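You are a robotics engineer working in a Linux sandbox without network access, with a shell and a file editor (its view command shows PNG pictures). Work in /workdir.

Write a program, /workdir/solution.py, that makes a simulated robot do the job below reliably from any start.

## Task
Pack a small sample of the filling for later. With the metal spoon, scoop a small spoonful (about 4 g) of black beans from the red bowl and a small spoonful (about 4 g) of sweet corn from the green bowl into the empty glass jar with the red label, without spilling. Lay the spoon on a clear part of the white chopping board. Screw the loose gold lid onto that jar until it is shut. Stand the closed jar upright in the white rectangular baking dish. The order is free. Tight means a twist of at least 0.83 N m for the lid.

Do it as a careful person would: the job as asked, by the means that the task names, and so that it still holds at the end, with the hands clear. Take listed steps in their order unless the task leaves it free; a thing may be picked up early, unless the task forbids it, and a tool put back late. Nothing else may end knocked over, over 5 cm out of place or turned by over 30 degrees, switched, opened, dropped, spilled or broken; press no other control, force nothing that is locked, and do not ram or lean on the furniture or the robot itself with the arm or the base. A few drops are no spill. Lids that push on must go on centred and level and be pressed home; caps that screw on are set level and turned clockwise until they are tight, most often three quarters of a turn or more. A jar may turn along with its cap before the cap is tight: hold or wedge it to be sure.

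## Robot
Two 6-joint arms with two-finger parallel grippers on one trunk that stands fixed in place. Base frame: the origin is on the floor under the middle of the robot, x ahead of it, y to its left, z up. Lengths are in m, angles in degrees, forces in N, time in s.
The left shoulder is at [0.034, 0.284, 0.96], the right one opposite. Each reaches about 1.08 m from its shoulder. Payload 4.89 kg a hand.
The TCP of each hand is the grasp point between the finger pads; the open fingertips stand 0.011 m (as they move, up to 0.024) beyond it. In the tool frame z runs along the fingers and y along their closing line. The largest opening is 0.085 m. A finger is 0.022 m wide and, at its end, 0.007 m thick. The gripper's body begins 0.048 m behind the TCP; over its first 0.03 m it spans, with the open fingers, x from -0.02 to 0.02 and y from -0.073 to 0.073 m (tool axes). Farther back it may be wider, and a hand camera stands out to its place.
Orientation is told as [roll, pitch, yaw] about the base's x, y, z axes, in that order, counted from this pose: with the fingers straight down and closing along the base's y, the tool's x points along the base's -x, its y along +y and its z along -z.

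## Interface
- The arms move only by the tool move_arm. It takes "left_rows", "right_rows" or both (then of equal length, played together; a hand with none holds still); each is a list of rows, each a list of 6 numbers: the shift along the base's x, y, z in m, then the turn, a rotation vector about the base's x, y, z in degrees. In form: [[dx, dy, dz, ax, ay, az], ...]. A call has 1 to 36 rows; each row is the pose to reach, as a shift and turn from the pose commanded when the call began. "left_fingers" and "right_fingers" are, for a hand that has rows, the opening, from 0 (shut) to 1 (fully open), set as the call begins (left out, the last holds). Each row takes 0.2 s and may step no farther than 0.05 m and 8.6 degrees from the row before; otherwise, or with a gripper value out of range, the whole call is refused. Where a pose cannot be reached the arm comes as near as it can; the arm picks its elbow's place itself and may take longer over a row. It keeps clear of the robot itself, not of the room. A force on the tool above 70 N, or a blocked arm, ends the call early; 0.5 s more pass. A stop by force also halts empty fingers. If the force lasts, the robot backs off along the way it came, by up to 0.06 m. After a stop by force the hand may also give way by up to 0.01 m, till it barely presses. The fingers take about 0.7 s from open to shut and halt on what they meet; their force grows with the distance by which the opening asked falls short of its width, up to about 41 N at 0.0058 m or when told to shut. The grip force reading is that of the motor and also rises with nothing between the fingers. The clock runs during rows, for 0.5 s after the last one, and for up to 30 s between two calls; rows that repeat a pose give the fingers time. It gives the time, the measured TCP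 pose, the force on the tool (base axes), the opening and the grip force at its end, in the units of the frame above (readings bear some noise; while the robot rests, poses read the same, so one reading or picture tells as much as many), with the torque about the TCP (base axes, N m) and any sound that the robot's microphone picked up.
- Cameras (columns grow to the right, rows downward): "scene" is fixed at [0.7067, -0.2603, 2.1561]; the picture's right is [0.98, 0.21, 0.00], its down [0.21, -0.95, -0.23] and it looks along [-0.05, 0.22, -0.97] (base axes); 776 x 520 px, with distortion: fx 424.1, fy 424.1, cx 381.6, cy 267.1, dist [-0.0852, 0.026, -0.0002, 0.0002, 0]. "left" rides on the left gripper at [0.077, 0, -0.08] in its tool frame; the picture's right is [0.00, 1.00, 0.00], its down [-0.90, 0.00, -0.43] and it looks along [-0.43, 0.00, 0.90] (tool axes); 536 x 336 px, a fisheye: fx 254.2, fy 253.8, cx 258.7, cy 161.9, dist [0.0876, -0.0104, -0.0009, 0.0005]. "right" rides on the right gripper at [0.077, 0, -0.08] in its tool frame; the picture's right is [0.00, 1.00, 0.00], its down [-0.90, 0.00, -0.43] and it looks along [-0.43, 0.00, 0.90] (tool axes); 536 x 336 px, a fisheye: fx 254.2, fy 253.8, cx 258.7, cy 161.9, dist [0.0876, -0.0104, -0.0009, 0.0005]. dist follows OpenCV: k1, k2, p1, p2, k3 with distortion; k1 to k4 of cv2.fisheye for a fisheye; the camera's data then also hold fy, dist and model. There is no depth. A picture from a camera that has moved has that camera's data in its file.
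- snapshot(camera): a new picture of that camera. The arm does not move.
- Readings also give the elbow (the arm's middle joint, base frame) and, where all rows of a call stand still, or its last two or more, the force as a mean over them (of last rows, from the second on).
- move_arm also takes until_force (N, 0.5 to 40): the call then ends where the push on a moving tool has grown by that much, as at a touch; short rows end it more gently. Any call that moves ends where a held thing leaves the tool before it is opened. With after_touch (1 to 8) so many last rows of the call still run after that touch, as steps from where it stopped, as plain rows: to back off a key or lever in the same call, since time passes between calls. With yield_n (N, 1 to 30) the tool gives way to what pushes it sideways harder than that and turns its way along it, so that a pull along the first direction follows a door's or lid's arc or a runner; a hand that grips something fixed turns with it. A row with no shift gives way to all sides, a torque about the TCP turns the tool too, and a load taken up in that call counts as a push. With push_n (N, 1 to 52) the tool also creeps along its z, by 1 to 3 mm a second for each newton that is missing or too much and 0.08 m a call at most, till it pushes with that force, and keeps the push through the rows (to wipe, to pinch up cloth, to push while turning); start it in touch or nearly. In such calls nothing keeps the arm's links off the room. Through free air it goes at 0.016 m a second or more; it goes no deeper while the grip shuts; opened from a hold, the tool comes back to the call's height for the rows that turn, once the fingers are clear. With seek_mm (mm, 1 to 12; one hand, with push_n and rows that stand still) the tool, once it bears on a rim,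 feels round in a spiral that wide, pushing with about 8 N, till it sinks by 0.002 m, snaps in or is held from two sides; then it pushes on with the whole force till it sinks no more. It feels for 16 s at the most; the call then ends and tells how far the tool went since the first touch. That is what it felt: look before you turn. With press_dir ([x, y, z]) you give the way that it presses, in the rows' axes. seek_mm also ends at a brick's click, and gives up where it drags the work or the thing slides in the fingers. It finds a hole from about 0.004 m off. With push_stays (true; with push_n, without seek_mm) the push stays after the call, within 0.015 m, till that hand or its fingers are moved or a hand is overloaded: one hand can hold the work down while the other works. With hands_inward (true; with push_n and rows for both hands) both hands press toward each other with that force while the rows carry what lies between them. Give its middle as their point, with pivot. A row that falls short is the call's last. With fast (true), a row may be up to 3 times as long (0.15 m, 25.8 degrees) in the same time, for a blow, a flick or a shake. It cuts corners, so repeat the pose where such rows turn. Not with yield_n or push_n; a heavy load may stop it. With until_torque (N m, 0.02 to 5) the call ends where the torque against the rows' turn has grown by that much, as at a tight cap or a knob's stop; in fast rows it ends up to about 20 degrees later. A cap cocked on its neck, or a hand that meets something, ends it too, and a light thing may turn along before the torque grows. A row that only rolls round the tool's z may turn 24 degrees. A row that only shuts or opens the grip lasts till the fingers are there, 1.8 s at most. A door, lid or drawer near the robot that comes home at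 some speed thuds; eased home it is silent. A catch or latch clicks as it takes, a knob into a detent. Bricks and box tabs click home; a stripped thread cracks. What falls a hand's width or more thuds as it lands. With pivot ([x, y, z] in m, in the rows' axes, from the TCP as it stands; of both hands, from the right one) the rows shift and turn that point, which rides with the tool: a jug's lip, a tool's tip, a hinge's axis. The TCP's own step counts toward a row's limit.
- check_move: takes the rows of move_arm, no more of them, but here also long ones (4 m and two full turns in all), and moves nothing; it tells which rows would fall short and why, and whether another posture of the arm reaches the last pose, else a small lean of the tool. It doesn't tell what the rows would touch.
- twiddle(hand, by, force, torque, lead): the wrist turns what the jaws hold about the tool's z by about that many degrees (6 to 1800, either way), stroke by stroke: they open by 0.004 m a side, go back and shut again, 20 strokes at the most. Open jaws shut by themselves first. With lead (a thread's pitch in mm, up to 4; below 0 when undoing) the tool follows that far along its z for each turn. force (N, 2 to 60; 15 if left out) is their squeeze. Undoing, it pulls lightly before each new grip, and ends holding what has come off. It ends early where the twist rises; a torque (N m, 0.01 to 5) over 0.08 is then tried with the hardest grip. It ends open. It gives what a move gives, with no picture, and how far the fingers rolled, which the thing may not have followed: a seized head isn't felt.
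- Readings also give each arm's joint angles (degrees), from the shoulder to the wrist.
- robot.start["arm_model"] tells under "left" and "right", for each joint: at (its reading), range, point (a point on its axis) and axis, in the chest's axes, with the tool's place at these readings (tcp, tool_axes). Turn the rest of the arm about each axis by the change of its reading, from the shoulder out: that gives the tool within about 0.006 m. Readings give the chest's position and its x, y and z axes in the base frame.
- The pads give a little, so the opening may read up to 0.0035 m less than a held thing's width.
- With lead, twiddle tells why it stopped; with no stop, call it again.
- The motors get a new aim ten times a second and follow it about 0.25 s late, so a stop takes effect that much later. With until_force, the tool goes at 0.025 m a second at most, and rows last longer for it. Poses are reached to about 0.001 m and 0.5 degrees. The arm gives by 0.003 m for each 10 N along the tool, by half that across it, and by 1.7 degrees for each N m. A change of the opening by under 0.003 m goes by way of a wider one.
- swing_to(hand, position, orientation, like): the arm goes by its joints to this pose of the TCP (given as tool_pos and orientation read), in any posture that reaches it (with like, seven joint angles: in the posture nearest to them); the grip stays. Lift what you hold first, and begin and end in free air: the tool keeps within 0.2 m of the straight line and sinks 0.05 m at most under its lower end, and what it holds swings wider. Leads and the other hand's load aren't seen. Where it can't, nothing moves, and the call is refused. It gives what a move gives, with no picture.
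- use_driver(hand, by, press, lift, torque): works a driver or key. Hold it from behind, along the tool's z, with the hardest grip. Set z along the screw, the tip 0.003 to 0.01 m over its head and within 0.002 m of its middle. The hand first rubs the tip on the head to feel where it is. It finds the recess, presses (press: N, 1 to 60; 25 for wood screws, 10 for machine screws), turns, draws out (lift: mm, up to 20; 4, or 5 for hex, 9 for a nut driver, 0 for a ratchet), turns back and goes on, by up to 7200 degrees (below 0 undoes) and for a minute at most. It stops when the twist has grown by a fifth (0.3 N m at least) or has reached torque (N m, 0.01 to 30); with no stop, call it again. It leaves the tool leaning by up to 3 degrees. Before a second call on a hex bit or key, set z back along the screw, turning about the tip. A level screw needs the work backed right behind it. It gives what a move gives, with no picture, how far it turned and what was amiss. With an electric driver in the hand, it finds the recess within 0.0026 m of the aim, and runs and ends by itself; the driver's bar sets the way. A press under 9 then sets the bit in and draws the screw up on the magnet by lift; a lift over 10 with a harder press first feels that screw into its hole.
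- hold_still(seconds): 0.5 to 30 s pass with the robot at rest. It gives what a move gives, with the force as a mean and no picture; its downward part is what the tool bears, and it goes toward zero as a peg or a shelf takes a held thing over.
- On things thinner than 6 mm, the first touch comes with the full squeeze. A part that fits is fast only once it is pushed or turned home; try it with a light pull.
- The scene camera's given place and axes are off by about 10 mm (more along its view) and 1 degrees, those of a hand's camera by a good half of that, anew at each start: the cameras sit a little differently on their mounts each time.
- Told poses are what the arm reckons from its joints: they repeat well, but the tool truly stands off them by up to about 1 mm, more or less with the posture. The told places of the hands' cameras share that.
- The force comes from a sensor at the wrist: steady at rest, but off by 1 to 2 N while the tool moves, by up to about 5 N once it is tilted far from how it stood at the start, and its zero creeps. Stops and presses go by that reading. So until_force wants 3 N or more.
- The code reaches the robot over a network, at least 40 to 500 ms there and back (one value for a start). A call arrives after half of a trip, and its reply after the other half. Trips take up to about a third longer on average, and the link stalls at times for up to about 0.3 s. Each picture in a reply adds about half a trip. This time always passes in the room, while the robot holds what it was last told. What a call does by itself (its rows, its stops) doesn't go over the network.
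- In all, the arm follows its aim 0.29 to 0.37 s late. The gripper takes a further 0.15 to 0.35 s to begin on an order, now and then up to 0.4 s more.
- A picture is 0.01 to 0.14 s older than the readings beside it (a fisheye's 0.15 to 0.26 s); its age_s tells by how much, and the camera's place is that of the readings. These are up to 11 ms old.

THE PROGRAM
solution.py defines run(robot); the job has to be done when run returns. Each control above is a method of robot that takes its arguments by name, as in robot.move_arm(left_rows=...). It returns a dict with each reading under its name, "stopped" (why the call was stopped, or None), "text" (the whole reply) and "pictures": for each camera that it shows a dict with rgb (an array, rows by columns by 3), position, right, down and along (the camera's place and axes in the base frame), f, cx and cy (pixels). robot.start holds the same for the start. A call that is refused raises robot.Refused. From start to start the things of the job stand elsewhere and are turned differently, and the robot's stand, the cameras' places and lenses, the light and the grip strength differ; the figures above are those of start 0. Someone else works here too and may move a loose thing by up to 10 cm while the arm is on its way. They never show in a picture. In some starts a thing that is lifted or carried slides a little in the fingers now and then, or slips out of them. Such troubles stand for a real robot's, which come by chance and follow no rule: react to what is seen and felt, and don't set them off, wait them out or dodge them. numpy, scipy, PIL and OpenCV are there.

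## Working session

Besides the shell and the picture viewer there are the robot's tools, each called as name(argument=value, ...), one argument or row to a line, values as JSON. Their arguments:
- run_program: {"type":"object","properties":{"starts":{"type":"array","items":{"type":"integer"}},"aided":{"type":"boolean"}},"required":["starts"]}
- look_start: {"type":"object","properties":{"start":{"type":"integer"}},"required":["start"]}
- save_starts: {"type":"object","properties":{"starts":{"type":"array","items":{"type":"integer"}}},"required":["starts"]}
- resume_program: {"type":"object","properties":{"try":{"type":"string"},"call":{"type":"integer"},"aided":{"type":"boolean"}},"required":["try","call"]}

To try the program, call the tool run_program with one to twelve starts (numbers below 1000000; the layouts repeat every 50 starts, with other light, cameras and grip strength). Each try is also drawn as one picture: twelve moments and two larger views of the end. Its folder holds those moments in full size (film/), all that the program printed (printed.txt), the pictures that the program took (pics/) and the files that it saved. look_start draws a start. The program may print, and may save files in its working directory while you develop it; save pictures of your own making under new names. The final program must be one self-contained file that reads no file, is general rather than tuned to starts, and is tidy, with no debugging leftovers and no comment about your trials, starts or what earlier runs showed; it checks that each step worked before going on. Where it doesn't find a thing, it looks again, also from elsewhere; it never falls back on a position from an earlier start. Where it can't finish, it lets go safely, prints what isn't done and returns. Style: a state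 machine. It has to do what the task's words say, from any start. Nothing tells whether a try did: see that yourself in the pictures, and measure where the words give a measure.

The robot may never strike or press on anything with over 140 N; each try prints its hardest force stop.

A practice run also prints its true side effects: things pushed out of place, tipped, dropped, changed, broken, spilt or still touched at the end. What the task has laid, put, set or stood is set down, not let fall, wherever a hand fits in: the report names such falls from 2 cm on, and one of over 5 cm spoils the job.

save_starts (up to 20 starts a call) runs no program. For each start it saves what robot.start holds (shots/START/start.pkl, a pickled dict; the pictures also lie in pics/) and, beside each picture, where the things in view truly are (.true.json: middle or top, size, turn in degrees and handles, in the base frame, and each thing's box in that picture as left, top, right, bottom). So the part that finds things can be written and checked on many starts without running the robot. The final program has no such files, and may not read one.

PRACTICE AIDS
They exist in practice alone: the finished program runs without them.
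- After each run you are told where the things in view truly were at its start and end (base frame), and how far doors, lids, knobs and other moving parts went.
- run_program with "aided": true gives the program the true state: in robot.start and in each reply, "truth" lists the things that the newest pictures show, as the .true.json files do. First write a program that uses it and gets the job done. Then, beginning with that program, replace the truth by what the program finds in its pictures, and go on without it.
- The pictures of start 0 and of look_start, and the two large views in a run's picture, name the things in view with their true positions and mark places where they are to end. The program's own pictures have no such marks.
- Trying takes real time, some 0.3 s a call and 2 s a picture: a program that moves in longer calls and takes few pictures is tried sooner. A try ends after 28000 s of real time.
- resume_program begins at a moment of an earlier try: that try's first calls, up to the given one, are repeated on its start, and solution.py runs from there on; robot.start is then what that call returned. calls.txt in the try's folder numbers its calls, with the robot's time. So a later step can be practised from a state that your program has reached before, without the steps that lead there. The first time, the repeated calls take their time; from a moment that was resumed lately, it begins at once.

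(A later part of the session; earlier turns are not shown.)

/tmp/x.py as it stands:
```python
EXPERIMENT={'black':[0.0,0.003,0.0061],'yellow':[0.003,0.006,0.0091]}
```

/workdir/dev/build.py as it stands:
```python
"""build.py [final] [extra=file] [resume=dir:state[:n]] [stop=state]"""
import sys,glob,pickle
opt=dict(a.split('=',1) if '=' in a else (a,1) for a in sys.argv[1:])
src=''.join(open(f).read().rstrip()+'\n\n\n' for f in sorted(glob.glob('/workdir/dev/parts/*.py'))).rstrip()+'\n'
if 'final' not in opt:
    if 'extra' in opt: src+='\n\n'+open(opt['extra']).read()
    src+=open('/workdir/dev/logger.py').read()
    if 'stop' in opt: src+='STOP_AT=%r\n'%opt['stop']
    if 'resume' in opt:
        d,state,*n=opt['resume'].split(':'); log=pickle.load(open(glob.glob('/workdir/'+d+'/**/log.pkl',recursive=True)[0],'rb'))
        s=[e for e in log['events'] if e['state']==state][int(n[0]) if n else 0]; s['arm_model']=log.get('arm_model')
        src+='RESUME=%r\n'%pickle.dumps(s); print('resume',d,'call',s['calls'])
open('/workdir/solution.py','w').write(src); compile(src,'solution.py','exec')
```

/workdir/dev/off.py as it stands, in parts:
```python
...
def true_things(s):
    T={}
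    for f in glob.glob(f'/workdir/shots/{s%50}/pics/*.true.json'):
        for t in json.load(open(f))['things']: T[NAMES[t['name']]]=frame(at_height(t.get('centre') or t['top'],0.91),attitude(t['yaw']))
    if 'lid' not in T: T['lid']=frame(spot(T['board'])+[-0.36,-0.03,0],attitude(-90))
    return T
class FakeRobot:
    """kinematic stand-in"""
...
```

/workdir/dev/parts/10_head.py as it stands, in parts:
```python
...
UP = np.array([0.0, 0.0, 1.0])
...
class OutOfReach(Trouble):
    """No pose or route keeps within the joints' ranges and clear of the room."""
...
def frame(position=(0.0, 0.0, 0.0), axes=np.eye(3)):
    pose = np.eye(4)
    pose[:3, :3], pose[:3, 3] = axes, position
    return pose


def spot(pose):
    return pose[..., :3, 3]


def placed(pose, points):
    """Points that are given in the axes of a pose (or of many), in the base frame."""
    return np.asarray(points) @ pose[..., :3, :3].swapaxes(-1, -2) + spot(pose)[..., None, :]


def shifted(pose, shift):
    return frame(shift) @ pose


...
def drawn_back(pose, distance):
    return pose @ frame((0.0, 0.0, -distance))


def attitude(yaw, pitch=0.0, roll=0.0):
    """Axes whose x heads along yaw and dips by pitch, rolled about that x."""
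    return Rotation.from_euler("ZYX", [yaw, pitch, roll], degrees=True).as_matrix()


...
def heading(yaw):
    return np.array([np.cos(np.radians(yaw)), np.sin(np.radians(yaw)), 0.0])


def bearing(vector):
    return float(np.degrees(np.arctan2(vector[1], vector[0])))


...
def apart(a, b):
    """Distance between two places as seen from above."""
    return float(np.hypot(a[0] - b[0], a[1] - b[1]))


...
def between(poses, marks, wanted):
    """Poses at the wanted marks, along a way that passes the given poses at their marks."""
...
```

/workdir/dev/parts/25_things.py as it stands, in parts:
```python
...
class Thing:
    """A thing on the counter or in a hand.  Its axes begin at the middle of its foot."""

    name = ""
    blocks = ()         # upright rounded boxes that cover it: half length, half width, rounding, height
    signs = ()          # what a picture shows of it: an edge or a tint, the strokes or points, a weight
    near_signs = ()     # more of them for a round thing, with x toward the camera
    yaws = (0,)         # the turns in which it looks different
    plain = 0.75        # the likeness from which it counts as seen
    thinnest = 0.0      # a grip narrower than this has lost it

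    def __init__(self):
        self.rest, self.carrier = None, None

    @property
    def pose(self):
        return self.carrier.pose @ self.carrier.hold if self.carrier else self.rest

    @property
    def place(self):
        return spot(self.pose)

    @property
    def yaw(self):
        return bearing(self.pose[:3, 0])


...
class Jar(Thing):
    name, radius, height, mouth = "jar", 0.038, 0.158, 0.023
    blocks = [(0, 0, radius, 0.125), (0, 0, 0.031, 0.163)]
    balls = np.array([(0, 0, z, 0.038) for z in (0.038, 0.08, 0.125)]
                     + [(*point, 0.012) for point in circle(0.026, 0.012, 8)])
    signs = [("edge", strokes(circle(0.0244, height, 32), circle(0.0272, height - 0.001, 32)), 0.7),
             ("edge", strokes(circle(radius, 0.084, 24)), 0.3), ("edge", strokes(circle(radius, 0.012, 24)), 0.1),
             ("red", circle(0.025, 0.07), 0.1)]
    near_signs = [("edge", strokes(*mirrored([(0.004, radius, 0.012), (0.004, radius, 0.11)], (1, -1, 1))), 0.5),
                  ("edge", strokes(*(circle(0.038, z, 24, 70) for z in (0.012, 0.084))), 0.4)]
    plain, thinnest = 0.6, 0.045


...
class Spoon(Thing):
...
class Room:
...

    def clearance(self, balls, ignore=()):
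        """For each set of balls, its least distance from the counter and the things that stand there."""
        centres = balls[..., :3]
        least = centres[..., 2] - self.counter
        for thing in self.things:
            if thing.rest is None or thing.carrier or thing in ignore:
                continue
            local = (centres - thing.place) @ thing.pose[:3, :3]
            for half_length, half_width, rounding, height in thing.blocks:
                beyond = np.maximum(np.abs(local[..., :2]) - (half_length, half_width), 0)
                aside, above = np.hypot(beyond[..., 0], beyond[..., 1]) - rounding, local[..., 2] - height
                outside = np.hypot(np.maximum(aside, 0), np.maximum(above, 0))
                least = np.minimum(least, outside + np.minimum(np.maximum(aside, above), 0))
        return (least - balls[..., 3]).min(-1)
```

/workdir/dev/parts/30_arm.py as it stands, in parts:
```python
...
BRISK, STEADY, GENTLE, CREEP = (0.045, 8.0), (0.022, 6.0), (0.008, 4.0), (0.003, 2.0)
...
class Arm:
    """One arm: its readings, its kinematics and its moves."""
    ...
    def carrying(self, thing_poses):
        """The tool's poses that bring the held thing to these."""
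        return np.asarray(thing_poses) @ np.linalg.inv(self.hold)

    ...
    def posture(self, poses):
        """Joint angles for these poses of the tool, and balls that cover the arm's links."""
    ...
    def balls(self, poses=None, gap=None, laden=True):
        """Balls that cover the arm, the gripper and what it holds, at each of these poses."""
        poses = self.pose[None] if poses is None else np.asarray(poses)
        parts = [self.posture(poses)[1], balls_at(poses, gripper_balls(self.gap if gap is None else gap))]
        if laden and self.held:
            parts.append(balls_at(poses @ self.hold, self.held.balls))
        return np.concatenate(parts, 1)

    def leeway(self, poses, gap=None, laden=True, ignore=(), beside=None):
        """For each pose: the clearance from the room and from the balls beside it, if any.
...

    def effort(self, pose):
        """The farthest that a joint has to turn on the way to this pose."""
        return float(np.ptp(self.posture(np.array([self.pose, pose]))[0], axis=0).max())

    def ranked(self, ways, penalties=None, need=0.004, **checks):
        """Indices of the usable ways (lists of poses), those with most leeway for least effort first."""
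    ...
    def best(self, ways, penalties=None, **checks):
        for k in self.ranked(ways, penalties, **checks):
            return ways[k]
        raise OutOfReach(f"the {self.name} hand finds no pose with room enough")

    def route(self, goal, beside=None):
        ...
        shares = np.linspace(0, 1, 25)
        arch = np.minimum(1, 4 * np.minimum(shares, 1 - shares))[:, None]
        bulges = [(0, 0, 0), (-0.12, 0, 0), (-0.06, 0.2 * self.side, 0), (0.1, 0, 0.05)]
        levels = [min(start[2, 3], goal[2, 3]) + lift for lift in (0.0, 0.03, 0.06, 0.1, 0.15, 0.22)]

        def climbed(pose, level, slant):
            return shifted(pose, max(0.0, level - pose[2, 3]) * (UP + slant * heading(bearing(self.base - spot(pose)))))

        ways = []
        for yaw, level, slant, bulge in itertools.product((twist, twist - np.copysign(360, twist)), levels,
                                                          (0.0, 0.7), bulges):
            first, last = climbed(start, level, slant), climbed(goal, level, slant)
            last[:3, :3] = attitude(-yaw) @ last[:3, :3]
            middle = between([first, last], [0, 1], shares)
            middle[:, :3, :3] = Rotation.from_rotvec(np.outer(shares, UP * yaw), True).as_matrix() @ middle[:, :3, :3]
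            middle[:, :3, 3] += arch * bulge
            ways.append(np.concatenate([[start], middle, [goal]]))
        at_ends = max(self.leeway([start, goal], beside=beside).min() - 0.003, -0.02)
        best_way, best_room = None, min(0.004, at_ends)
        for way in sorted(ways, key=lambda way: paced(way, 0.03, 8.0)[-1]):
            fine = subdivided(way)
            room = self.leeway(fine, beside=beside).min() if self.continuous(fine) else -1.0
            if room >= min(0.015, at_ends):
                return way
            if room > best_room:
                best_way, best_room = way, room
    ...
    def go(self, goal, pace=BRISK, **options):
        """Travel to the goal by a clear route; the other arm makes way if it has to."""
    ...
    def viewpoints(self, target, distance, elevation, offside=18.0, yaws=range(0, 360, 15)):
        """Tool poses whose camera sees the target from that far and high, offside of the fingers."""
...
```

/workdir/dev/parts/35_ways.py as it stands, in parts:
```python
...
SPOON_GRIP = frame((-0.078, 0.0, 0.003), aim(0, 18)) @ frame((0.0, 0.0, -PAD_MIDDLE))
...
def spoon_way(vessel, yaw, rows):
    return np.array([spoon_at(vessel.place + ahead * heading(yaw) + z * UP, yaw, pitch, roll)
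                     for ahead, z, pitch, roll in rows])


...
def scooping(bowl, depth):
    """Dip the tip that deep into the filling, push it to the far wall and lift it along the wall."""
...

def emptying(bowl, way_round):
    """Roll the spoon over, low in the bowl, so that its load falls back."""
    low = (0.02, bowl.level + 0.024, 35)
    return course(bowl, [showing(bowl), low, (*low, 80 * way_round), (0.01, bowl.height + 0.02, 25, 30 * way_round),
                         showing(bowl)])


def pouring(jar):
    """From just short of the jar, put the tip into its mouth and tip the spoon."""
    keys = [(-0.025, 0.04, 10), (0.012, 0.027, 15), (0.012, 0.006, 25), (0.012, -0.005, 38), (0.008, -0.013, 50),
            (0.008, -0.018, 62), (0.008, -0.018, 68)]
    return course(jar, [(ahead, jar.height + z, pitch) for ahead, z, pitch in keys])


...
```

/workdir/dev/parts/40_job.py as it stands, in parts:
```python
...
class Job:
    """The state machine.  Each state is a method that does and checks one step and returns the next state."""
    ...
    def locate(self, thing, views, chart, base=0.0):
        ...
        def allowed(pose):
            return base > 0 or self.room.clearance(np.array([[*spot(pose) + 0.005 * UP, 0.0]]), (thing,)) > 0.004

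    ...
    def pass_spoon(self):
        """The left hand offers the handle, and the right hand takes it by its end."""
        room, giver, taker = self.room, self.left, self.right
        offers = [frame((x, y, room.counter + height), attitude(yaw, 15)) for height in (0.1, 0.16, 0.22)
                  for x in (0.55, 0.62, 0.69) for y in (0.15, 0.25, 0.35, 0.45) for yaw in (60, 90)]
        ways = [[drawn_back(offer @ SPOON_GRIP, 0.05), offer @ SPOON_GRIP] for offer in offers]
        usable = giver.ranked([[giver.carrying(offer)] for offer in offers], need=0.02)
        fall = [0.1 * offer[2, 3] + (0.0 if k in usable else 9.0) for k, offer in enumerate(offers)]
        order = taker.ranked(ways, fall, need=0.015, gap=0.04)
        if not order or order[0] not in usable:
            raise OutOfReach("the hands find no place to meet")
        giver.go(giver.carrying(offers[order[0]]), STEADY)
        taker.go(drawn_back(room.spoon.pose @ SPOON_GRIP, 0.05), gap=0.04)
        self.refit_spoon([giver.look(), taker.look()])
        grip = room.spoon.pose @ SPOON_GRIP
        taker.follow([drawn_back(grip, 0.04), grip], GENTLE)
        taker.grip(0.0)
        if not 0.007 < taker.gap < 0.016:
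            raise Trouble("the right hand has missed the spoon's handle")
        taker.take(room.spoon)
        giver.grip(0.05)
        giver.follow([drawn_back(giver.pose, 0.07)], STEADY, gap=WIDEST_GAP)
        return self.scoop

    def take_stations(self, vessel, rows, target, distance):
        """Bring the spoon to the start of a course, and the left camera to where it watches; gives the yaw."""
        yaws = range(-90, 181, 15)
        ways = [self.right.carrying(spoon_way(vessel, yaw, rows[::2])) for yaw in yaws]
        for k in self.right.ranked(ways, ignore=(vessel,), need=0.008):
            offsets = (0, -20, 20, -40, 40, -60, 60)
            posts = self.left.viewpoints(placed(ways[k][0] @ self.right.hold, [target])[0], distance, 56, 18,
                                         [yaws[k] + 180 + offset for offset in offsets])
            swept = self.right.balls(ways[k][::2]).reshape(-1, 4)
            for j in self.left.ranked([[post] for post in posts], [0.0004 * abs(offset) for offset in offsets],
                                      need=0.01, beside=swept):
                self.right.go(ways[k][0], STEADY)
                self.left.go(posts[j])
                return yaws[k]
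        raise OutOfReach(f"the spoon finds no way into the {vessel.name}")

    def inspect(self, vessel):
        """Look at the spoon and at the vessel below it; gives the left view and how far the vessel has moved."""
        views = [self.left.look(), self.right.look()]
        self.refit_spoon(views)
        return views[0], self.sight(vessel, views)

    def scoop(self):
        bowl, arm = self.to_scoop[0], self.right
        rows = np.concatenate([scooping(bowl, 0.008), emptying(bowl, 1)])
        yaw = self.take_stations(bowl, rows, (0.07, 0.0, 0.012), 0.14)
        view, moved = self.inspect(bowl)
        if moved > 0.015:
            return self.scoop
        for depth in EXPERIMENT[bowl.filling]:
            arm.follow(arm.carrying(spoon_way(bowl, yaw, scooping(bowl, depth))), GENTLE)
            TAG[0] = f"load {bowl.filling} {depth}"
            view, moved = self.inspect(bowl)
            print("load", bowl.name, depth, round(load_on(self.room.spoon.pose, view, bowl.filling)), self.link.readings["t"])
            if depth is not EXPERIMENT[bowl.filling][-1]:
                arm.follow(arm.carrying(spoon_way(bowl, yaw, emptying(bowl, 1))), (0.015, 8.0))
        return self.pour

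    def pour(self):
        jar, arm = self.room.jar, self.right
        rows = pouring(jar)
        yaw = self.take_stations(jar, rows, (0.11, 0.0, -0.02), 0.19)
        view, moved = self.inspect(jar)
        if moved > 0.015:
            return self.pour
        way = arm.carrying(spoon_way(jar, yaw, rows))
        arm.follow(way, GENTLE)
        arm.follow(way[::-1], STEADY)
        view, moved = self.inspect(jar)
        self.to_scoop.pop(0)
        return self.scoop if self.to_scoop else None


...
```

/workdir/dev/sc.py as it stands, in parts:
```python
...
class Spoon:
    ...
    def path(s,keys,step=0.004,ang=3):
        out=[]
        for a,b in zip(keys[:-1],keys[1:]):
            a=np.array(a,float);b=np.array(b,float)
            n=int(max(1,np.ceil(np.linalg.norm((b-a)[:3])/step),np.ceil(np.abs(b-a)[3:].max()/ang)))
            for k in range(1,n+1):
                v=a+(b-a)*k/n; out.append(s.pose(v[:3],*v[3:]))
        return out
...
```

```bash
cd /workdir; cat > dev/dry.py <<'EOF'
import sys; sys.path.insert(0,'/workdir/dev')
exec(open('/workdir/dev/off.py').read())
import traceback
TAG=['']; EXPERIMENT={'black':[0.003],'yellow':[0.008]}
class Dry(FakeRobot):
    def move_arm(s,**a):
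        if 'until_force' in a and s.state in('feel_counter','set_lid','carry_jar','lay_spoon'): 
            r=FakeRobot.move_arm(s,**a); r['stopped']='as much as was asked' if s.stops(a) else None
        else: r=FakeRobot.move_arm(s,**a); r['stopped']=None
        for n in('left','right'):
            if a.get(n+'_fingers')==0: r[n+'_finger_gap']=s.r[n+'_finger_gap']={'pick_spoon':0.0076,'pass_spoon':0.012,'pick_lid':0.061,'set_lid':0.061,'tighten':0.061,'hold_jar':0.075,'grip_jar':0.075}.get(s.state,0)
        return r
    def stops(s,a): return True
def dry(k,rng=None,verbose=False):
    rb=Dry(k); job=Job(rb); T=true_things(k); job.room.counter=0.91
    if rng is not None:
        for _ in range(100):
            n=rng.choice(['jar','lid','spoon','beans','corn']); P=shifted(T[n],heading(rng.uniform(0,360))*rng.uniform(0.04,0.1))
            if P[0,3]>0.45 and all(apart(spot(P),spot(T[m]))>(0.13 if m not in('board','dish') else 0.2) for m in T if m!=n): T[n]=P; break
    for n,p in T.items(): getattr(job.room,n).rest=p@frame((-0.02*(n=='board'),0,0))
    job.locate=lambda *a,**k: True; job.refit_spoon=lambda v:None
    def cal(doubt): job.room.counter=0.91; job.bare=np.array([(x,y,0.91) for x in np.arange(0.55,0.8,0.03) for y in np.arange(-0.5,0.6,0.03)])
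    job.calibrate=cal
    state=job.survey; out=[]
    while state:
        rb.state=state.__name__; r0=rb.rows; t=time.time()
        try: state=state()
        except Trouble as e: out.append(f'FAIL {rb.state}: {e}'); break
        out.append(f'{rb.state[:9]} {rb.rows-r0}'+(f'({time.time()-t:.0f}s)' if time.time()-t>2.5 else ''))
        if len(out)>30: break
    print(k,' | '.join(out),flush=True); return job
Arm.look=lambda self:None; Arm.view_of=lambda *a:None
settled=lambda thing,pose,views:(pose,1.0); load_on=lambda *a:0.0
if os.path.exists('/workdir/dev/dry_stubs.py'): exec(open('/workdir/dev/dry_stubs.py').read())
if __name__=='__main__':
    seed=int(os.environ.get('SEED',0))
    for k in map(int,sys.argv[1:]): dry(k,np.random.default_rng(seed*100+k) if seed else None)
EOF
(python3 dev/dry.py 0 1 2 3 4 5 6 7 8 9 > /tmp/o1 2>&1 &  python3 dev/dry.py 10 11 12 13 14 15 16 17 18 19 > /tmp/o2 2>&1; wait); cat /tmp/o1 /tmp/o2 | grep -v '^load'
```

```text
0 survey 116 | feel_coun 66 | pick_spoo 32 | pass_spoo 66 | scoop 138 | pour 54 | scoop 67 | pour 58
1 survey 116 | feel_coun 66 | pick_spoo 50 | pass_spoo 76 | scoop 134 | pour 55 | scoop 101 | pour 84
2 survey 117 | feel_coun 66 | pick_spoo 66 | pass_spoo 105 | FAIL scoop: the spoon finds no way into the bean bowl
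3 survey 118 | feel_coun 66 | pick_spoo 68 | pass_spoo 99 | scoop 136 | pour 52 | scoop 103 | pour 83
4 survey 117 | feel_coun 66 | pick_spoo 36 | pass_spoo 72 | scoop 140 | pour 54 | scoop 65 | pour 57
5 survey 117 | feel_coun 66 | pick_spoo 31 | pass_spoo 70 | scoop 142 | pour 62 | scoop 64 | pour 80
6 survey 115 | feel_coun 66 | pick_spoo 54 | pass_spoo 80 | FAIL scoop: the spoon finds no way into the bean bowl
7 survey 114 | feel_coun 66 | pick_spoo 42 | pass_spoo 65 | scoop 85 | pour 66 | scoop 64 | pour 66
8 survey 113 | feel_coun 66 | pick_spoo 31 | pass_spoo 62 | FAIL scoop: the spoon finds no way into the bean bowl
9 survey 116 | feel_coun 66 | pick_spoo 55 | pass_spoo 82 | scoop 83 | pour 55 | scoop 62 | pour 78
10 survey 113 | feel_coun 66 | pick_spoo 68 | pass_spoo 99 | FAIL scoop: the right hand finds no clear route
11 survey 115 | feel_coun 66 | pick_spoo 34 | pass_spoo 66 | scoop 129 | pour 53 | scoop 103 | pour 80
12 survey 116 | feel_coun 66 | pick_spoo 57 | pass_spoo 87 | scoop 79 | pour 64 | scoop 62 | pour 64
13 survey 120 | feel_coun 66 | pick_spoo 32 | pass_spoo 72 | scoop 107 | pour 57 | scoop 66 | pour 85
14 survey 112 | feel_coun 67 | pick_spoo 40 | pass_spoo 63 | scoop 127 | pour 66 | scoop 101 | pour 84
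15 survey 117 | feel_coun 66 | pick_spoo 34 | pass_spoo 70 | scoop 137 | pour 57 | scoop 61 | pour 55
16 survey 115 | feel_coun 67 | pick_spoo 55 | pass_spoo 82 | scoop 142 | pour 107 | scoop 65 | pour 67
17 survey 117 | feel_coun 66 | pick_spoo 60 | pass_spoo 93 | scoop 118 | pour 99 | scoop 73 | pour 53
18 survey 117 | feel_coun 66 | pick_spoo 52 | pass_spoo 79 | scoop 122 | pour 59 | scoop 103 | pour 55
19 survey 118 | feel_coun 66 | pick_spoo 34 | pass_spoo 60 | scoop 84 | pour 52 | scoop 65 | pour 83
```

```bash
cd /workdir; ls dev dev/parts; cat > /tmp/t13.py <<'EOF'
exec(open('/workdir/dev/dry.py').read().split("if __name__")[0])
for k in (2,6,8,10):
    job=dry(k); b=job.room.beans; R=job.right
    print(b.place,job.room.jar.place, spot(R.pose), spot(job.left.pose))
    for nm,rows in (('scoop',scooping(b,0.008)),('e+',emptying(b,1)),('e-',emptying(b,-1))):
        print(nm,[ (y,round(R.leeway(R.carrying(spoon_way(b,y,rows)),ignore=(b,)).min(),3)) for y in range(-30,181,15) if R.leeway(R.carrying(spoon_way(b,y,rows)),ignore=(b,)).min()>-0.5])
    y=bearing(b.place-R.base)+10; rows=scooping(b,0.008); J=R.posture(R.carrying(spoon_way(b,y,rows)))[0]; print(J.min(0).round(),J.max(0).round(), rows[J[:,2].argmin()])
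EOF
python3 /tmp/t13.py | grep -v '^load'
```

```text
dev:
build.py
cam0.py
collect.py
crop.py
dry.py
e1.py
e2.py
e3.py
e4.py
e5.py
e6.py
e7.py
kin.py
lib0.py
logger.py
mont.py
off.py
parts
sc.py

dev/parts:
10_head.py
20_camera.py
25_things.py
27_find.py
30_arm.py
35_ways.py
40_job.py
2 survey 117 | feel_coun 66 | pick_spoo 66 | pass_spoo 105 | FAIL scoop: the spoon finds no way into the bean bowl
[0.499 0.377 0.91 ] [0.636 0.082 0.91 ] [0.5081 0.0774 1.0391] [0.5624 0.1715 1.1027]
scoop [(0, np.float64(0.025)), (15, np.float64(0.025)), (30, np.float64(0.025)), (75, np.float64(0.025)), (90, np.float64(0.025)), (105, np.float64(-0.017)), (120, np.float64(-0.042))]
e+ [(0, np.float64(0.048)), (15, np.float64(0.057)), (30, np.float64(0.041))]
e- [(75, np.float64(0.042)), (90, np.float64(0.057)), (105, np.float64(0.006)), (120, np.float64(-0.012))]
[ 39.  18.  67. 114.  62. 157.] [ 47.  37. 109. 204.  82. 167.] [-0.003  0.031 52.     0.   ]
6 survey 115 | feel_coun 66 | pick_spoo 54 | pass_spoo 80 | FAIL scoop: the spoon finds no way into the bean bowl
[0.63  0.125 0.91 ] [0.478 0.172 0.91 ] [0.69   0.0662 1.0391] [0.69   0.1748 1.1027]
scoop [(-30, np.float64(-0.036)), (-15, np.float64(-0.045)), (0, np.float64(-0.028)), (15, np.float64(0.006)), (45, np.float64(0.018)), (60, np.float64(0.019)), (75, np.float64(-0.012)), (90, np.float64(-0.013)), (105, np.float64(-0.006)), (120, np.float64(0.021))]
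e+ [(-30, np.float64(-0.019)), (-15, np.float64(-0.025)), (0, np.float64(-0.011)), (15, np.float64(0.026)), (90, np.float64(0.039)), (105, np.float64(0.048))]
e- [(-30, np.float64(-0.019)), (45, np.float64(0.023)), (60, np.float64(0.057)), (75, np.float64(0.053)), (90, np.float64(0.043)), (105, np.float64(0.048)), (120, np.float64(0.057))]
[ 15.   2.  91. 120.  56. 153.] [ 27.  26. 129. 213.  81. 164.] [-0.016  0.051 52.     0.   ]
8 survey 113 | feel_coun 66 | pick_spoo 31 | pass_spoo 62 | FAIL scoop: the spoon finds no way into the bean bowl
[0.476 0.431 0.91 ] [ 0.438 -0.142  0.91 ] [0.62   0.0662 1.0391] [0.62   0.1748 1.1027]
scoop [(15, np.float64(0.025)), (30, np.float64(0.025)), (75, np.float64(-0.024)), (90, np.float64(-0.04)), (105, np.float64(-0.008))]
e+ [(0, np.float64(0.021)), (15, np.float64(0.057)), (30, np.float64(0.047)), (45, np.float64(0.019))]
e- [(75, np.float64(-0.02)), (90, np.float64(-0.0)), (105, np.float64(0.051)), (120, np.float64(0.043))]
[ 43.  23.  58. 111.  63. 158.] [ 51.  40. 103. 201.  82. 168.] [-0.003  0.031 52.     0.   ]
10 survey 113 | feel_coun 66 | pick_spoo 68 | pass_spoo 99 | FAIL scoop: the right hand finds no clear route
[0.595 0.359 0.91 ] [0.646 0.152 0.91 ] [0.55   0.3662 1.0391] [0.55   0.4748 1.1027]
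scoop [(15, np.float64(0.025)), (30, np.float64(0.024)), (60, np.float64(0.017)), (75, np.float64(0.001)), (90, np.float64(-0.044)), (105, np.float64(-0.056))]
e+ [(0, np.float64(0.055)), (15, np.float64(0.057)), (30, np.float64(0.03)), (105, np.float64(-0.014))]
e- [(60, np.float64(0.022)), (75, np.float64(0.035)), (90, np.float64(-0.008)), (105, np.float64(-0.014))]
[ 35.  22.  59. 111.  63. 158.] [ 42.  40. 103. 201.  82. 168.] [-0.003  0.031 52.     0.   ]
```

```bash
cd /workdir; python3 - <<'EOF'
s=open('dev/parts/30_arm.py').read()
a=s.index("        ways = []\n        for yaw, level"); b=s.index("        at_ends =")
s=s[:a]+'''        windings = [(twist, 0), (twist - np.copysign(360, twist), 0)]
        if not (self.held and self.held.level_only):
            windings += [(twist, 360), (twist, -360)]
        ways = []
        for (yaw, roll), level, slant, bulge in itertools.product(windings, levels, (0.0, 0.7), bulges):
            first, last = climbed(start, level, slant), climbed(goal, level, slant)
            last[:3, :3] = attitude(-yaw) @ last[:3, :3]
            middle = between([first, last], [0, 1], shares)
            yawed, rolled = (Rotation.from_rotvec(np.outer(shares, UP * angle), True).as_matrix() for angle in (yaw, roll))
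            middle[:, :3, :3] = yawed @ middle[:, :3, :3] @ rolled
            middle[:, :3, 3] += arch * bulge
            ways.append(np.concatenate([[start], middle, [goal]]))
'''+s[b:]
s=s.replace('''    def effort(self, pose):''','''    def winding(self, pose):
        """To which side the wrist is rolled; it cannot change sides with the camera on top."""
        return np.sign(self.posture(pose[None])[0][0, 5])

    def effort(self, pose):''')
open('dev/parts/30_arm.py','w').write(s)

s=open('dev/parts/25_things.py').read()
s=s.replace('''    thinnest = 0.0      # a grip narrower than this has lost it
''','''    thinnest = 0.0      # a grip narrower than this has lost it
    level_only = False  # it may not be rolled over
''')
s=s.replace("    plain, thinnest = 0.6, 0.045","    plain, thinnest, level_only = 0.6, 0.045, True")
a=s.index('    def clearance(')
s=s[:a]+'''    def _distances(self, points, ignore):
        """For each block of the things that stand here, how far the points are beside it and above it."""
        for thing in self.things:
            if thing.rest is None or thing.carrier or thing in ignore:
                continue
            local = (points - thing.place) @ thing.pose[:3, :3]
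            for half_length, half_width, rounding, height in thing.blocks:
                beyond = np.maximum(np.abs(local[..., :2]) - (half_length, half_width), 0)
                yield np.hypot(beyond[..., 0], beyond[..., 1]) - rounding, local[..., 2] - height

    def footroom(self, points, ignore=()):
        """As seen from above, the least distance of the points from the things that stand here."""
        return min((beside.min() for beside, _ in self._distances(points, ignore)), default=1.0)

    def clearance(self, balls, ignore=()):
        """For each set of balls, its least distance from the counter and the things that stand here."""
        least = balls[..., 2] - self.counter
        for beside, above in self._distances(balls[..., :3], ignore):
            outside = np.hypot(np.maximum(beside, 0), np.maximum(above, 0))
            least = np.minimum(least, outside + np.minimum(np.maximum(beside, above), 0))
        return (least - balls[..., 3]).min(-1)
'''
open('dev/parts/25_things.py','w').write(s)

s=open('dev/parts/40_job.py').read()
s=s.replace("self.room.clearance(np.array([[*spot(pose) + 0.005 * UP, 0.0]]), (thing,)) > 0.004","self.room.footroom(spot(pose), (thing,)) > 0")
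a=s.index("        offers = [frame((x"); b=s.index("        taker.go(drawn_back(room.spoon")
s=s[:a]+'''        offers = [frame((x, y, room.counter + height), attitude(yaw, 15)) for height in (0.1, 0.16, 0.22)
                  for x in (0.55, 0.62, 0.69) for y in (0.0, 0.1, 0.2, 0.3, 0.4, 0.5) for yaw in (70, 95)]
        offers = [offers[k] for k in giver.ranked([[giver.carrying(offer)] for offer in offers], need=0.02)]
        risks = [0.1 * offer[2, 3] + 0.002 * abs(offer[0, 3] - 0.62) - 0.3 * min(room.footroom(placed(offer, Spoon.edge)), 0.05)
                 for offer in offers]
        _, grip = taker.best([[drawn_back(offer @ SPOON_GRIP, 0.05), offer @ SPOON_GRIP] for offer in offers], risks,
                             need=0.015, gap=0.04)
        giver.go(giver.carrying(grip @ np.linalg.inv(SPOON_GRIP)), STEADY)
'''+s[b:]
a=s.index("    def take_stations"); b=s.index("    def inspect")
s=s[:a]+'''    def approaches(self, vessel, rows, winding):
        """The yaws, each with the tool's way, at which the spoon can run a course; the best first."""
        arm, yaws = self.right, range(-90, 181, 10)
        ways = [arm.carrying(spoon_way(vessel, yaw, rows[::2])) for yaw in yaws]
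        return [(yaws[k], ways[k]) for k in arm.ranked(ways, ignore=(vessel,), need=0.008)
                if arm.winding(ways[k][0]) == winding]

    def take_stations(self, approaches, target, distance):
        """Bring the spoon to the start of a course, and the left camera to where it watches; gives the yaw."""
        offsets = (0, -20, 20, -40, 40, -60, 60)
        for yaw, way in approaches:
            posts = self.left.viewpoints(placed(way[0] @ self.right.hold, [target])[0], distance, 56, 18,
                                         [yaw + 180 + offset for offset in offsets])
            swept = self.right.balls(way[::2]).reshape(-1, 4)
            for k in self.left.ranked([[post] for post in posts], [0.0004 * abs(offset) for offset in offsets],
                                      need=0.01, beside=swept):
                try:
                    self.right.go(way[0], STEADY if self.room.spoon.level_only else BRISK)
                    self.left.go(posts[k])
                    return yaw
                except OutOfReach:
                    break
        raise OutOfReach("the spoon finds no way in")

'''+s[b:]
s=s.replace('''        rows = np.concatenate([scooping(bowl, 0.008), emptying(bowl, 1)])
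        yaw = self.take_stations(bowl, rows, (0.07, 0.0, 0.012), 0.14)
''','''        jar, approaches = self.room.jar, []
        for winding in arm.winding(arm.pose) * np.array([1, -1]):
            if self.approaches(jar, pouring(jar), winding):
                rows = np.concatenate([scooping(bowl, 0.008), emptying(bowl, winding)])
                approaches += self.approaches(bowl, rows, winding)
        yaw = self.take_stations(approaches, (0.07, 0.0, 0.012), 0.14)
''').replace("emptying(bowl, 1))), (0.015, 8.0))\n","emptying(bowl, arm.winding(arm.pose)))), (0.015, 8.0))\n        self.room.spoon.level_only = True\n")
s=s.replace("self.take_stations(jar, rows, (0.11, 0.0, -0.02), 0.19)","self.take_stations(self.approaches(jar, rows, arm.winding(arm.pose)), (0.11, 0.0, -0.02), 0.19)")
s=s.replace("        self.to_scoop.pop(0)\n","        self.to_scoop.pop(0)\n        self.room.spoon.level_only = False\n")
open('dev/parts/40_job.py','w').write(s)
EOF
(python3 dev/dry.py 0 1 2 3 4 5 6 7 8 9 > /tmp/o1 2>&1 &  python3 dev/dry.py 10 11 12 13 14 15 16 17 18 19 > /tmp/o2 2>&1; wait); cat /tmp/o1 /tmp/o2 | grep -v '^load'
```

```text
0 survey 116 | feel_coun 66 | pick_spoo 32 | pass_spoo 65 | scoop 79 | pour 55 | scoop 60 | pour 82
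1 survey 116 | feel_coun 66 | pick_spoo 50 | pass_spoo 74 | FAIL scoop: the spoon finds no way in
2 survey 117 | feel_coun 66 | pick_spoo 66 | pass_spoo 94 | FAIL scoop: the spoon finds no way in
3 survey 118 | feel_coun 66 | pick_spoo 68 | pass_spoo 98 | FAIL scoop: the spoon finds no way in
4 survey 117 | feel_coun 66 | pick_spoo 36 | pass_spoo 68 | FAIL scoop: the spoon finds no way in
5 survey 117 | feel_coun 66 | pick_spoo 31 | pass_spoo 68 | FAIL scoop: the spoon finds no way in
6 survey 115 | feel_coun 66 | pick_spoo 54 | pass_spoo 80 | scoop 83 | pour 58 | scoop 63 | pour 81
7 survey 114 | feel_coun 66 | pick_spoo 42 | pass_spoo 63 | scoop 82 | pour 67 | scoop 60 | pour 61
8 survey 113 | feel_coun 66 | pick_spoo 31 | pass_spoo 59 | FAIL scoop: the spoon finds no way in
9 survey 116 | feel_coun 66 | pick_spoo 55 | pass_spoo 82 | scoop 82 | pour 54 | scoop 58 | pour 77
10 survey 113 | feel_coun 66 | pick_spoo 68 | pass_spoo 98 | FAIL scoop: the spoon finds no way in
11 survey 115 | feel_coun 66 | pick_spoo 34 | pass_spoo 67 | FAIL scoop: the spoon finds no way in
12 survey 116 | feel_coun 66 | pick_spoo 57 | pass_spoo 86 | scoop 89 | pour 64 | scoop 58 | pour 66
13 survey 120 | feel_coun 66 | pick_spoo 32 | pass_spoo 60 | scoop 83 | pour 58 | scoop 60 | pour 83
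14 survey 112 | feel_coun 67 | pick_spoo 40 | pass_spoo 61 | FAIL scoop: the spoon finds no way in
15 survey 117 | feel_coun 66 | pick_spoo 34 | pass_spoo 61 | scoop 81 | pour 58 | scoop 58 | pour 79
16 survey 115 | feel_coun 67 | pick_spoo 55 | pass_spoo 80 | scoop 83 | pour 67 | scoop 61 | pour 72
17 survey 117 | feel_coun 66 | pick_spoo 60 | pass_spoo 93 | scoop 85 | pour 70 | scoop 64 | pour 53
18 survey 117 | feel_coun 66 | pick_spoo 52 | pass_spoo 78 | FAIL scoop: the spoon finds no way in
19 survey 118 | feel_coun 66 | pick_spoo 34 | pass_spoo 55 | scoop 81 | pour 54 | scoop 61 | pour 84
```

```bash
cd /workdir; cat > /tmp/t13.py <<'EOF'
exec(open('/workdir/dev/dry.py').read().split("if __name__")[0])
for k in (1,2,4,8,10):
    job=dry(k); b=job.room.beans; R=job.right; L=job.left; jar=job.room.jar
    print(b.place,jar.place, spot(R.pose), spot(job.left.pose),R.winding(R.pose))
    for w in (1,-1):
        rows=np.concatenate([scooping(b,0.008),emptying(b,w)])
        A=job.approaches(b,rows,w); print(w,'jar',sorted(y for y,_ in job.approaches(jar,pouring(jar),w)),'bowl',sorted(y for y,_ in A))
        for yaw,way in A[:3]:
            posts=L.viewpoints(placed(way[0]@R.hold,[(0.07,0,0.012)])[0],0.14,56,18,[yaw+180+o for o in(0,-20,20,-40,40,-60,60,-80,80)])
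            sw=R.balls(way[::2]).reshape(-1,4)
            print('   ',yaw,L.leeway(posts).round(3),L.leeway(posts,beside=sw).round(3))
EOF
python3 /tmp/t13.py | grep -v '^load'
```

```text
1 survey 116 | feel_coun 66 | pick_spoo 50 | pass_spoo 74 | FAIL scoop: the spoon finds no way in
[0.672 0.132 0.91 ] [ 0.664 -0.024  0.91 ] [ 0.5573 -0.0835  1.0391] [0.5478 0.0248 1.1027] 1.0
1 jar [30, 40, 50, 60, 70, 80, 90, 100, 110] bowl []
-1 jar [-50, -40, -30, -20, -10, 0, 10] bowl [-30, -20]
    -20 [-1.    -1.    -1.    -1.    -1.    -0.019  0.055 -0.012  0.057] [-1.    -1.    -1.    -1.    -1.    -0.118 -0.111 -0.083 -0.045]
    -30 [-1.    -1.    -1.    -1.    -1.    -0.019 -1.     0.004  0.057] [-1.    -1.    -1.    -1.    -1.    -0.108 -1.    -0.096 -0.097]
2 survey 117 | feel_coun 66 | pick_spoo 66 | pass_spoo 94 | FAIL scoop: the spoon finds no way in
[0.499 0.377 0.91 ] [0.636 0.082 0.91 ] [ 0.5573 -0.0835  1.0391] [0.5478 0.0248 1.1027] 1.0
1 jar [40, 50, 60, 70, 80, 90, 100, 110] bowl []
-1 jar [-30, -20, -10, 0, 10, 20] bowl []
4 survey 117 | feel_coun 66 | pick_spoo 36 | pass_spoo 68 | FAIL scoop: the spoon finds no way in
[0.463 0.24  0.91 ] [0.576 0.081 0.91 ] [0.6973 0.1165 1.0391] [0.6878 0.2248 1.1027] 1.0
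1 jar [40, 50, 60, 70, 80, 90, 100, 110, 120] bowl []
-1 jar [-40, -30, -20, -10, 0, 10, 20] bowl [-20, -10, 0]
    -20 [0.042 0.004 0.057 0.001 0.057 0.041 0.057 0.057 0.057] [-0.116 -0.11  -0.111 -0.103 -0.098 -0.092 -0.106 -0.091 -0.095]
    -10 [ 0.048  0.022  0.057 -0.009  0.057  0.023  0.057  0.048  0.057] [-0.108 -0.118 -0.1   -0.101 -0.102 -0.1   -0.103 -0.087 -0.097]
    0 [ 0.057  0.036  0.057 -0.004  0.057 -0.001  0.057  0.037  0.057] [-0.11  -0.107 -0.087 -0.104 -0.096 -0.11  -0.103 -0.077 -0.091]
8 survey 113 | feel_coun 66 | pick_spoo 31 | pass_spoo 59 | FAIL scoop: the spoon finds no way in
[0.476 0.431 0.91 ] [ 0.438 -0.142  0.91 ] [0.6273 0.1165 1.0391] [0.6178 0.2248 1.1027] 1.0
1 jar [30, 40, 50, 60, 70, 80, 90, 100, 110, 120, 130, 140, 150] bowl []
-1 jar [-80, -70, -60, -50, -40, -30, -20, -10, 0, 10] bowl []
10 survey 113 | feel_coun 66 | pick_spoo 68 | pass_spoo 98 | FAIL scoop: the spoon finds no way in
[0.595 0.359 0.91 ] [0.646 0.152 0.91 ] [ 0.5573 -0.0835  1.0391] [0.5478 0.0248 1.1027] 1.0
1 jar [50, 60, 70] bowl []
-1 jar [10, 20] bowl []
```

```bash
cd /workdir; python3 - <<'EOF'
s=open('dev/parts/35_ways.py').read()
s=s.replace("def emptying(bowl, way_round):","def emptying(bowl, winding):").replace("80 * way_round","-80 * winding").replace("30 * way_round","-30 * winding")
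open('dev/parts/35_ways.py','w').write(s)
EOF
(python3 dev/dry.py 0 1 2 3 4 5 6 7 8 9 > /tmp/o1 2>&1 &  python3 dev/dry.py 10 11 12 13 14 15 16 17 18 19 > /tmp/o2 2>&1; wait); cat /tmp/o1 /tmp/o2 | grep -v '^load' | cut -d'|' -f1,4-
```

```text
0 survey 116 | pass_spoo 65 | scoop 82 | pour 55 | scoop 60 | pour 81
1 survey 116 | pass_spoo 74 | scoop 81 | pour 54 | scoop 59 | pour 68
2 survey 117 | pass_spoo 94 | scoop 84 | pour 64 | scoop 58 | pour 77
3 survey 118 | pass_spoo 98 | scoop 84 | pour 55 | scoop 60 | pour 61
4 survey 117 | pass_spoo 68 | scoop 93 | pour 56 | scoop 59 | pour 65
5 survey 117 | pass_spoo 68 | scoop 79 | pour 64 | scoop 61 | pour 83
6 survey 115 | pass_spoo 80 | scoop 76 | pour 54 | scoop 62 | pour 61
7 survey 114 | pass_spoo 63 | scoop 82 | pour 67 | scoop 60 | pour 61
8 survey 113 | pass_spoo 59 | FAIL scoop: the spoon finds no way in
9 survey 116 | pass_spoo 82 | scoop 83 | pour 54 | scoop 59 | pour 77
10 survey 113 | pass_spoo 98 | scoop 82 | pour 58 | scoop 61 | pour 71
11 survey 115 | pass_spoo 67 | scoop 75 | pour 56 | scoop 58 | pour 83
12 survey 116 | pass_spoo 86 | scoop 89 | pour 64 | scoop 58 | pour 66
13 survey 120 | pass_spoo 60 | scoop 84 | pour 57 | scoop 61 | pour 87
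14 survey 112 | pass_spoo 61 | scoop 75 | pour 67 | scoop 57 | pour 106
15 survey 117 | pass_spoo 61 | scoop 81 | pour 58 | scoop 58 | pour 79
16 survey 115 | pass_spoo 80 | scoop 83 | pour 67 | scoop 61 | pour 72
17 survey 117 | pass_spoo 93 | scoop 80 | pour 63 | scoop 56 | pour 52
18 survey 117 | pass_spoo 78 | scoop 78 | pour 62 | scoop 58 | pour 79
19 survey 118 | pass_spoo 55 | scoop 81 | pour 54 | scoop 59 | pour 147
```

```bash
cd /workdir; sed -i 's/for k in (1,2,4,8,10)/for k in (8,)/' /tmp/t13.py; python3 /tmp/t13.py | grep -v '^load'; python3 dev/build.py extra=/tmp/x.py
```

```text
8 survey 113 | feel_coun 66 | pick_spoo 31 | pass_spoo 59 | FAIL scoop: the spoon finds no way in
[0.476 0.431 0.91 ] [ 0.438 -0.142  0.91 ] [0.6273 0.1165 1.0391] [0.6178 0.2248 1.1027] 1.0
1 jar [30, 40, 50, 60, 70, 80, 90, 100, 110, 120, 130, 140, 150] bowl []
-1 jar [-80, -70, -60, -50, -40, -30, -20, -10, 0, 10] bowl [10, 20, 30, 40]
    20 [0.057 0.057 0.057 0.057 0.057 0.057 0.057 0.057 0.057] [-0.106 -0.098 -0.101 -0.094 -0.098 -0.097 -0.098 -0.099 -0.106]
    30 [0.057 0.057 0.057 0.057 0.057 0.057 0.057 0.057 0.057] [-0.091 -0.111 -0.066 -0.094 -0.049 -0.105 -0.052 -0.076 -0.073]
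    40 [0.057 0.057 0.057 0.057 0.057 0.057 0.057 0.057 0.057] [-0.044 -0.07  -0.019 -0.089  0.004 -0.081 -0.    -0.044 -0.023]
```

run_program(
  starts=[50,51],
  aided=true,
)

```text
start 50: the program ran to its end; ended at 247 s after 93 calls; force stops 0; side effects: dessert spoon is still touched; picture: runs/014_start50/film.png
truly, at the start (base frame, m): spoon middle [0.528, 0.421, 0.919], turned 85.0 degrees; bean bowl middle [0.582, 0.153, 0.947], turned -169.0 degrees; sauce jar middle [0.566, 0.024, 0.989], turned 94.0 degrees; corn bowl middle [0.667, -0.171, 0.946], turned 27.0 degrees; chopping board top [0.96, -0.27, 0.919], turned -88.0 degrees; dish top [0.941, 0.169, 0.916], turned 78.0 degrees; lid middle [0.6, -0.3, 0.917], turned -90.0 degrees
truly, at the end (base frame, m): spoon middle [0.643, -0.069, 1.12], turned 130.0 degrees; bean bowl middle [0.582, 0.153, 0.947], turned -169.0 degrees; sauce jar middle [0.566, 0.024, 0.989], turned 94.0 degrees; corn bowl middle [0.667, -0.171, 0.946], turned 27.0 degrees; chopping board top [0.96, -0.27, 0.919], turned -88.0 degrees; dish top [0.941, 0.169, 0.916], turned 78.0 degrees; lid middle [0.6, -0.3, 0.917], turned -90.0 degrees; chopping board middle [0.96, -0.25, 0.914], turned -88.0 degrees; jalapeno piece middle [0.987, -0.19, 0.923], turned -90.0 degrees; jalapeno piece middle [0.987, -0.209, 0.924], turned -90.0 degrees; top drawer unit drawer middle [0.741, -0.32, 0.785], slid to 0.0 (shut 0.0, open 0.475); baking dish middle [0.941, 0.169, 0.94], turned 78.0 degrees
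truly, parts that move: top drawer unit drawer slides from 0 (shut) to 475 (open) mm: 0 at the start, 0 to 0 on the way, 0 at the end
best 1.13 rest 1.13 0.21 0.19 (array([0.5812, 0.1513]), 0, 'err [-0.8 -1.7]')
load bean bowl 0.0 181 120.2
  138 refit 0.82 views [19, 20] shift [-0.  -0.   0.5] turn [-0.  -0.7 -0. ] err [-0.2 -0.7 -1.1]
  138 locate bean bowl True views [19, 20] best 1.14 rest 1.14 0.18 0.18 (array([0.5822, 0.1513]), 0, 'err [ 0.2 -1.7]')
load bean bowl 0.003 237 137.6
  155 refit 0.98 views [21, 22] shift [0.  0.4 0. ] turn [-0.   0.7  0. ] err [-0.2 -0.8 -0.9]
  155 locate bean bowl True views [21, 22] best 1.18 rest 1.18 0.30 0.19 (array([0.5815, 0.1505]), 0, 'err [-0.5 -2.5]')
load bean bowl 0.0061 241 155.2
== pour t=155 call=58
  161 refit 0.91 views [23, 24] shift [-0.  -0.3  1. ] turn [0.  0.7 0.2] err [ 0.  -0.6 -0.4]
  161 locate jar True views [23, 24] best 0.89 rest 0.89 0.29 0.18 (array([0.5662, 0.0223]), 0, 'err [ 0.3 -1.7]')
  171 refit 0.88 views [25, 26] shift [ 1.  -0.4 -2.5] turn [-0.  -2.4 -0.5] err [-0.7 -0.4 -3.1]
  171 locate jar True views [25, 26] best 0.86 rest 0.86 0.42 0.23 (array([0.5662, 0.0225]), 0, 'err [ 0.3 -1.5]')
== scoop t=171 call=66
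  178 refit 0.93 views [27, 28] shift [-0.5  0.4  2.5] turn [-0.   1.7  0.5] err [-0.6 -0.4  0. ]
  178 locate corn bowl True views [27, 28] best 1.16 rest 1.16 0.25 0.23 (array([ 0.6667, -0.1735]), 0, 'err [-0.3 -2.5]')
  189 refit 1.05 views [29, 30] shift [-0.  -0.  -0.5] turn [ 0.  -0.3 -0.2] err [-0.3 -0.6 -1.7]
  189 locate corn bowl True views [29, 30] best 1.17 rest 1.17 0.29 0.26 (array([ 0.6667, -0.1732]), 0, 'err [-0.3 -2.2]')
load corn bowl 0.003 472 188.9
  206 refit 1.05 views [31, 32] shift [ 0.   0.  -0.5] turn [-0.  -0.3  0.2] err [-0.3 -0.2 -2.3]
  206 locate corn bowl True views [31, 32] best 1.18 rest 1.18 0.30 0.26 (array([ 0.6665, -0.1733]), 0, 'err [-0.5 -2.3]')
load corn bowl 0.006 669 206.2
  224 refit 0.92 views [33, 34] shift [-0.  -0.   0.5] turn [0. 0. 0.] err [-0.7  0.2 -1.1]
  224 locate corn bowl True views [33, 34] best 1.17 rest 1.17 0.29 0.26 (array([ 0.6667, -0.1733]), 0, 'err [-0.3 -2.3]')
load corn bowl 0.0091 751 223.6
== pour t=224 call=84
  236 refit 0.84 views [35, 36] shift [ 0.4 -0.  -1. ] turn [ 0.  -0.3 -0.2] err [ 0.  -0.6 -2.4]
  236 locate jar True views [35, 36] best 0.93 rest 0.93 0.46 0.33 (array([0.5668, 0.0225]), 0, 'err [ 0.8 -1.5]')
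  246 refit 0.76 views [37, 38] shift [ 0.  -0.  -0.5] turn [-0.  0.  0.] err [-0.2  0.1 -2.3]
  246 locate jar True views [37, 38] best 0.87 rest 0.87 0.45 0.19 (array([0.5665, 0.0223]), 0, 'err [ 0.5 -1.7]')
end t=246

start 51: the program ran to its end; ended at 253 s after 93 calls; force stops 0; side effects: dessert spoon is still touched; picture: runs/014_start51/film.png
truly, at the start (base frame, m): spoon middle [0.633, 0.449, 0.919], turned -125.0 degrees; bean bowl middle [0.672, 0.132, 0.947], turned 162.0 degrees; sauce jar middle [0.664, -0.024, 0.989], turned -84.0 degrees; corn bowl middle [0.708, -0.234, 0.946], turned -180.0 degrees; chopping board top [0.96, -0.27, 0.919], turned -88.0 degrees; dish top [0.97, 0.233, 0.916], turned -140.0 degrees
truly, at the end (base frame, m): spoon middle [0.568, -0.104, 1.114], turned 40.0 degrees; bean bowl middle [0.672, 0.132, 0.947], turned 162.0 degrees; sauce jar middle [0.664, -0.024, 0.989], turned -84.0 degrees; corn bowl middle [0.708, -0.234, 0.946], turned -180.0 degrees; chopping board top [0.96, -0.27, 0.919], turned -88.0 degrees; dish top [0.97, 0.233, 0.916], turned -140.0 degrees; lid middle [0.6, -0.3, 0.917], turned -90.0 degrees; baking dish middle [0.97, 0.233, 0.94], turned -140.0 degrees; jalapeno piece middle [0.95, -0.228, 0.928], turned -99.0 degrees; jalapeno piece middle [0.972, -0.206, 0.922], turned -92.0 degrees; jalapeno piece middle [0.958, -0.221, 0.922], turned -89.0 degrees; jalapeno piece middle [0.987, -0.19, 0.923], turned -90.0 degrees; jalapeno piece middle [0.958, -0.231, 0.927], turned -87.0 degrees; jalapeno piece middle [0.949, -0.241, 0.926], turned -68.0 degrees; jalapeno piece middle [0.968, -0.223, 0.923], turned -90.0 degrees; jalapeno piece middle [0.933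, -0.254, 0.922], turned -88.0 degrees
truly, parts that move: top drawer unit drawer slides from 0 (shut) to 475 (open) mm: 0 at the start, 0 to 0 on the way, 0 at the end
 views [17, 18] best 1.15 rest 1.15 0.31 0.30 (array([0.6732, 0.1328]), 0, 'err [1.2 0.8]')
load bean bowl 0.0 116 128.9
  146 refit 0.83 views [19, 20] shift [-2.  -0.7  0. ] turn [0.  1.1 0.3] err [ 1.9  1.2 -1.9]
  146 locate bean bowl True views [19, 20] best 1.14 rest 1.14 0.30 0.28 (array([0.6732, 0.132 ]), 0, 'err [1.2 0. ]')
load bean bowl 0.003 53 146.5
  164 refit 0.87 views [21, 22] shift [ 0.5  0.8 -0. ] turn [ 0. -0. -0.] err [ 2.4  1.  -2.2]
  164 locate bean bowl True views [21, 22] best 1.20 rest 1.20 0.31 0.28 (array([0.6728, 0.1328]), 0, 'err [0.8 0.8]')
load bean bowl 0.0061 322 164.2
== pour t=164 call=59
  170 refit 0.87 views [23, 24] shift [-1.5 -0.7  1.5] turn [-0.   0.7  0.5] err [ 2.  -0.2 -0.6]
  170 locate jar True views [23, 24] best 0.75 rest 0.75 0.33 0.18 (array([ 0.6655, -0.023 ]), 0, 'err [1.5 1. ]')
  180 refit 0.77 views [25, 26] shift [-0.2  0.  -7.9] turn [ 0.   0.2 -0.5] err [ 2.6  0.6 -4.9]
  180 locate jar True views [25, 26] best 0.83 rest 0.83 0.36 0.18 (array([ 0.6652, -0.0235]), 0, 'err [1.2 0.5]')
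== scoop t=180 call=67
  187 refit 0.94 views [27, 28] shift [-1.5 -0.3 -0.5] turn [ 0.  -0.3  0.5] err [ 1.5 -1.2 -4.6]
  187 locate corn bowl True views [27, 28] best 1.11 rest 1.11 0.45 0.26 (array([ 0.7085, -0.2337]), 0, 'err [0.5 0.3]')
  198 refit 0.95 views [29, 30] shift [0.1 1.1 4.5] turn [ 0.   3.5 -0.5] err [ 2.1  0.4 -0.5]
  198 locate corn bowl True views [29, 30] best 1.11 rest 1.11 0.37 0.32 (array([ 0.709 , -0.2337]), 0, 'err [1.  0.3]')
load corn bowl 0.003 578 198.0
  216 refit 0.93 views [31, 32] shift [0.5 0.  0.5] turn [ 0.   0.3 -0.3] err [ 2.1  0.2 -0.2]
  216 locate corn bowl True views [31, 32] best 1.17 rest 1.17 0.44 0.42 (array([ 0.709 , -0.2337]), 0, 'err [1.  0.3]')
load corn bowl 0.006 466 215.6
  233 refit 0.89 views [33, 34] shift [-0.  -0.   0.5] turn [-0.  -0.4  0.2] err [2.  0.4 0.1]
  233 locate corn bowl True views [33, 34] best 1.15 rest 1.15 0.36 0.23 (array([ 0.7088, -0.2337]), 0, 'err [0.8 0.3]')
load corn bowl 0.0091 628 233.0
== pour t=233 call=85
  242 refit 0.89 views [35, 36] shift [ 0.5 -0.3 -0. ] turn [-0.  -0.  -0.2] err [ 2.3  1.1 -0.5]
  242 locate jar True views [35, 36] best 0.76 rest 0.76 0.33 0.33 (array([ 0.6647, -0.0235]), 0, 'err [0.7 0.5]')
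  252 refit 0.73 views [37, 38] shift [-6.2 -0.4 -7.4] turn [0.  3.4 0.8] err [ 1.4 -0.4 -1. ]
  252 locate jar True views [37, 38] best 0.85 rest 0.85 0.34 0.21 (array([ 0.664 , -0.0247]), 0, 'err [-0.  -0.7]')
end t=252
```

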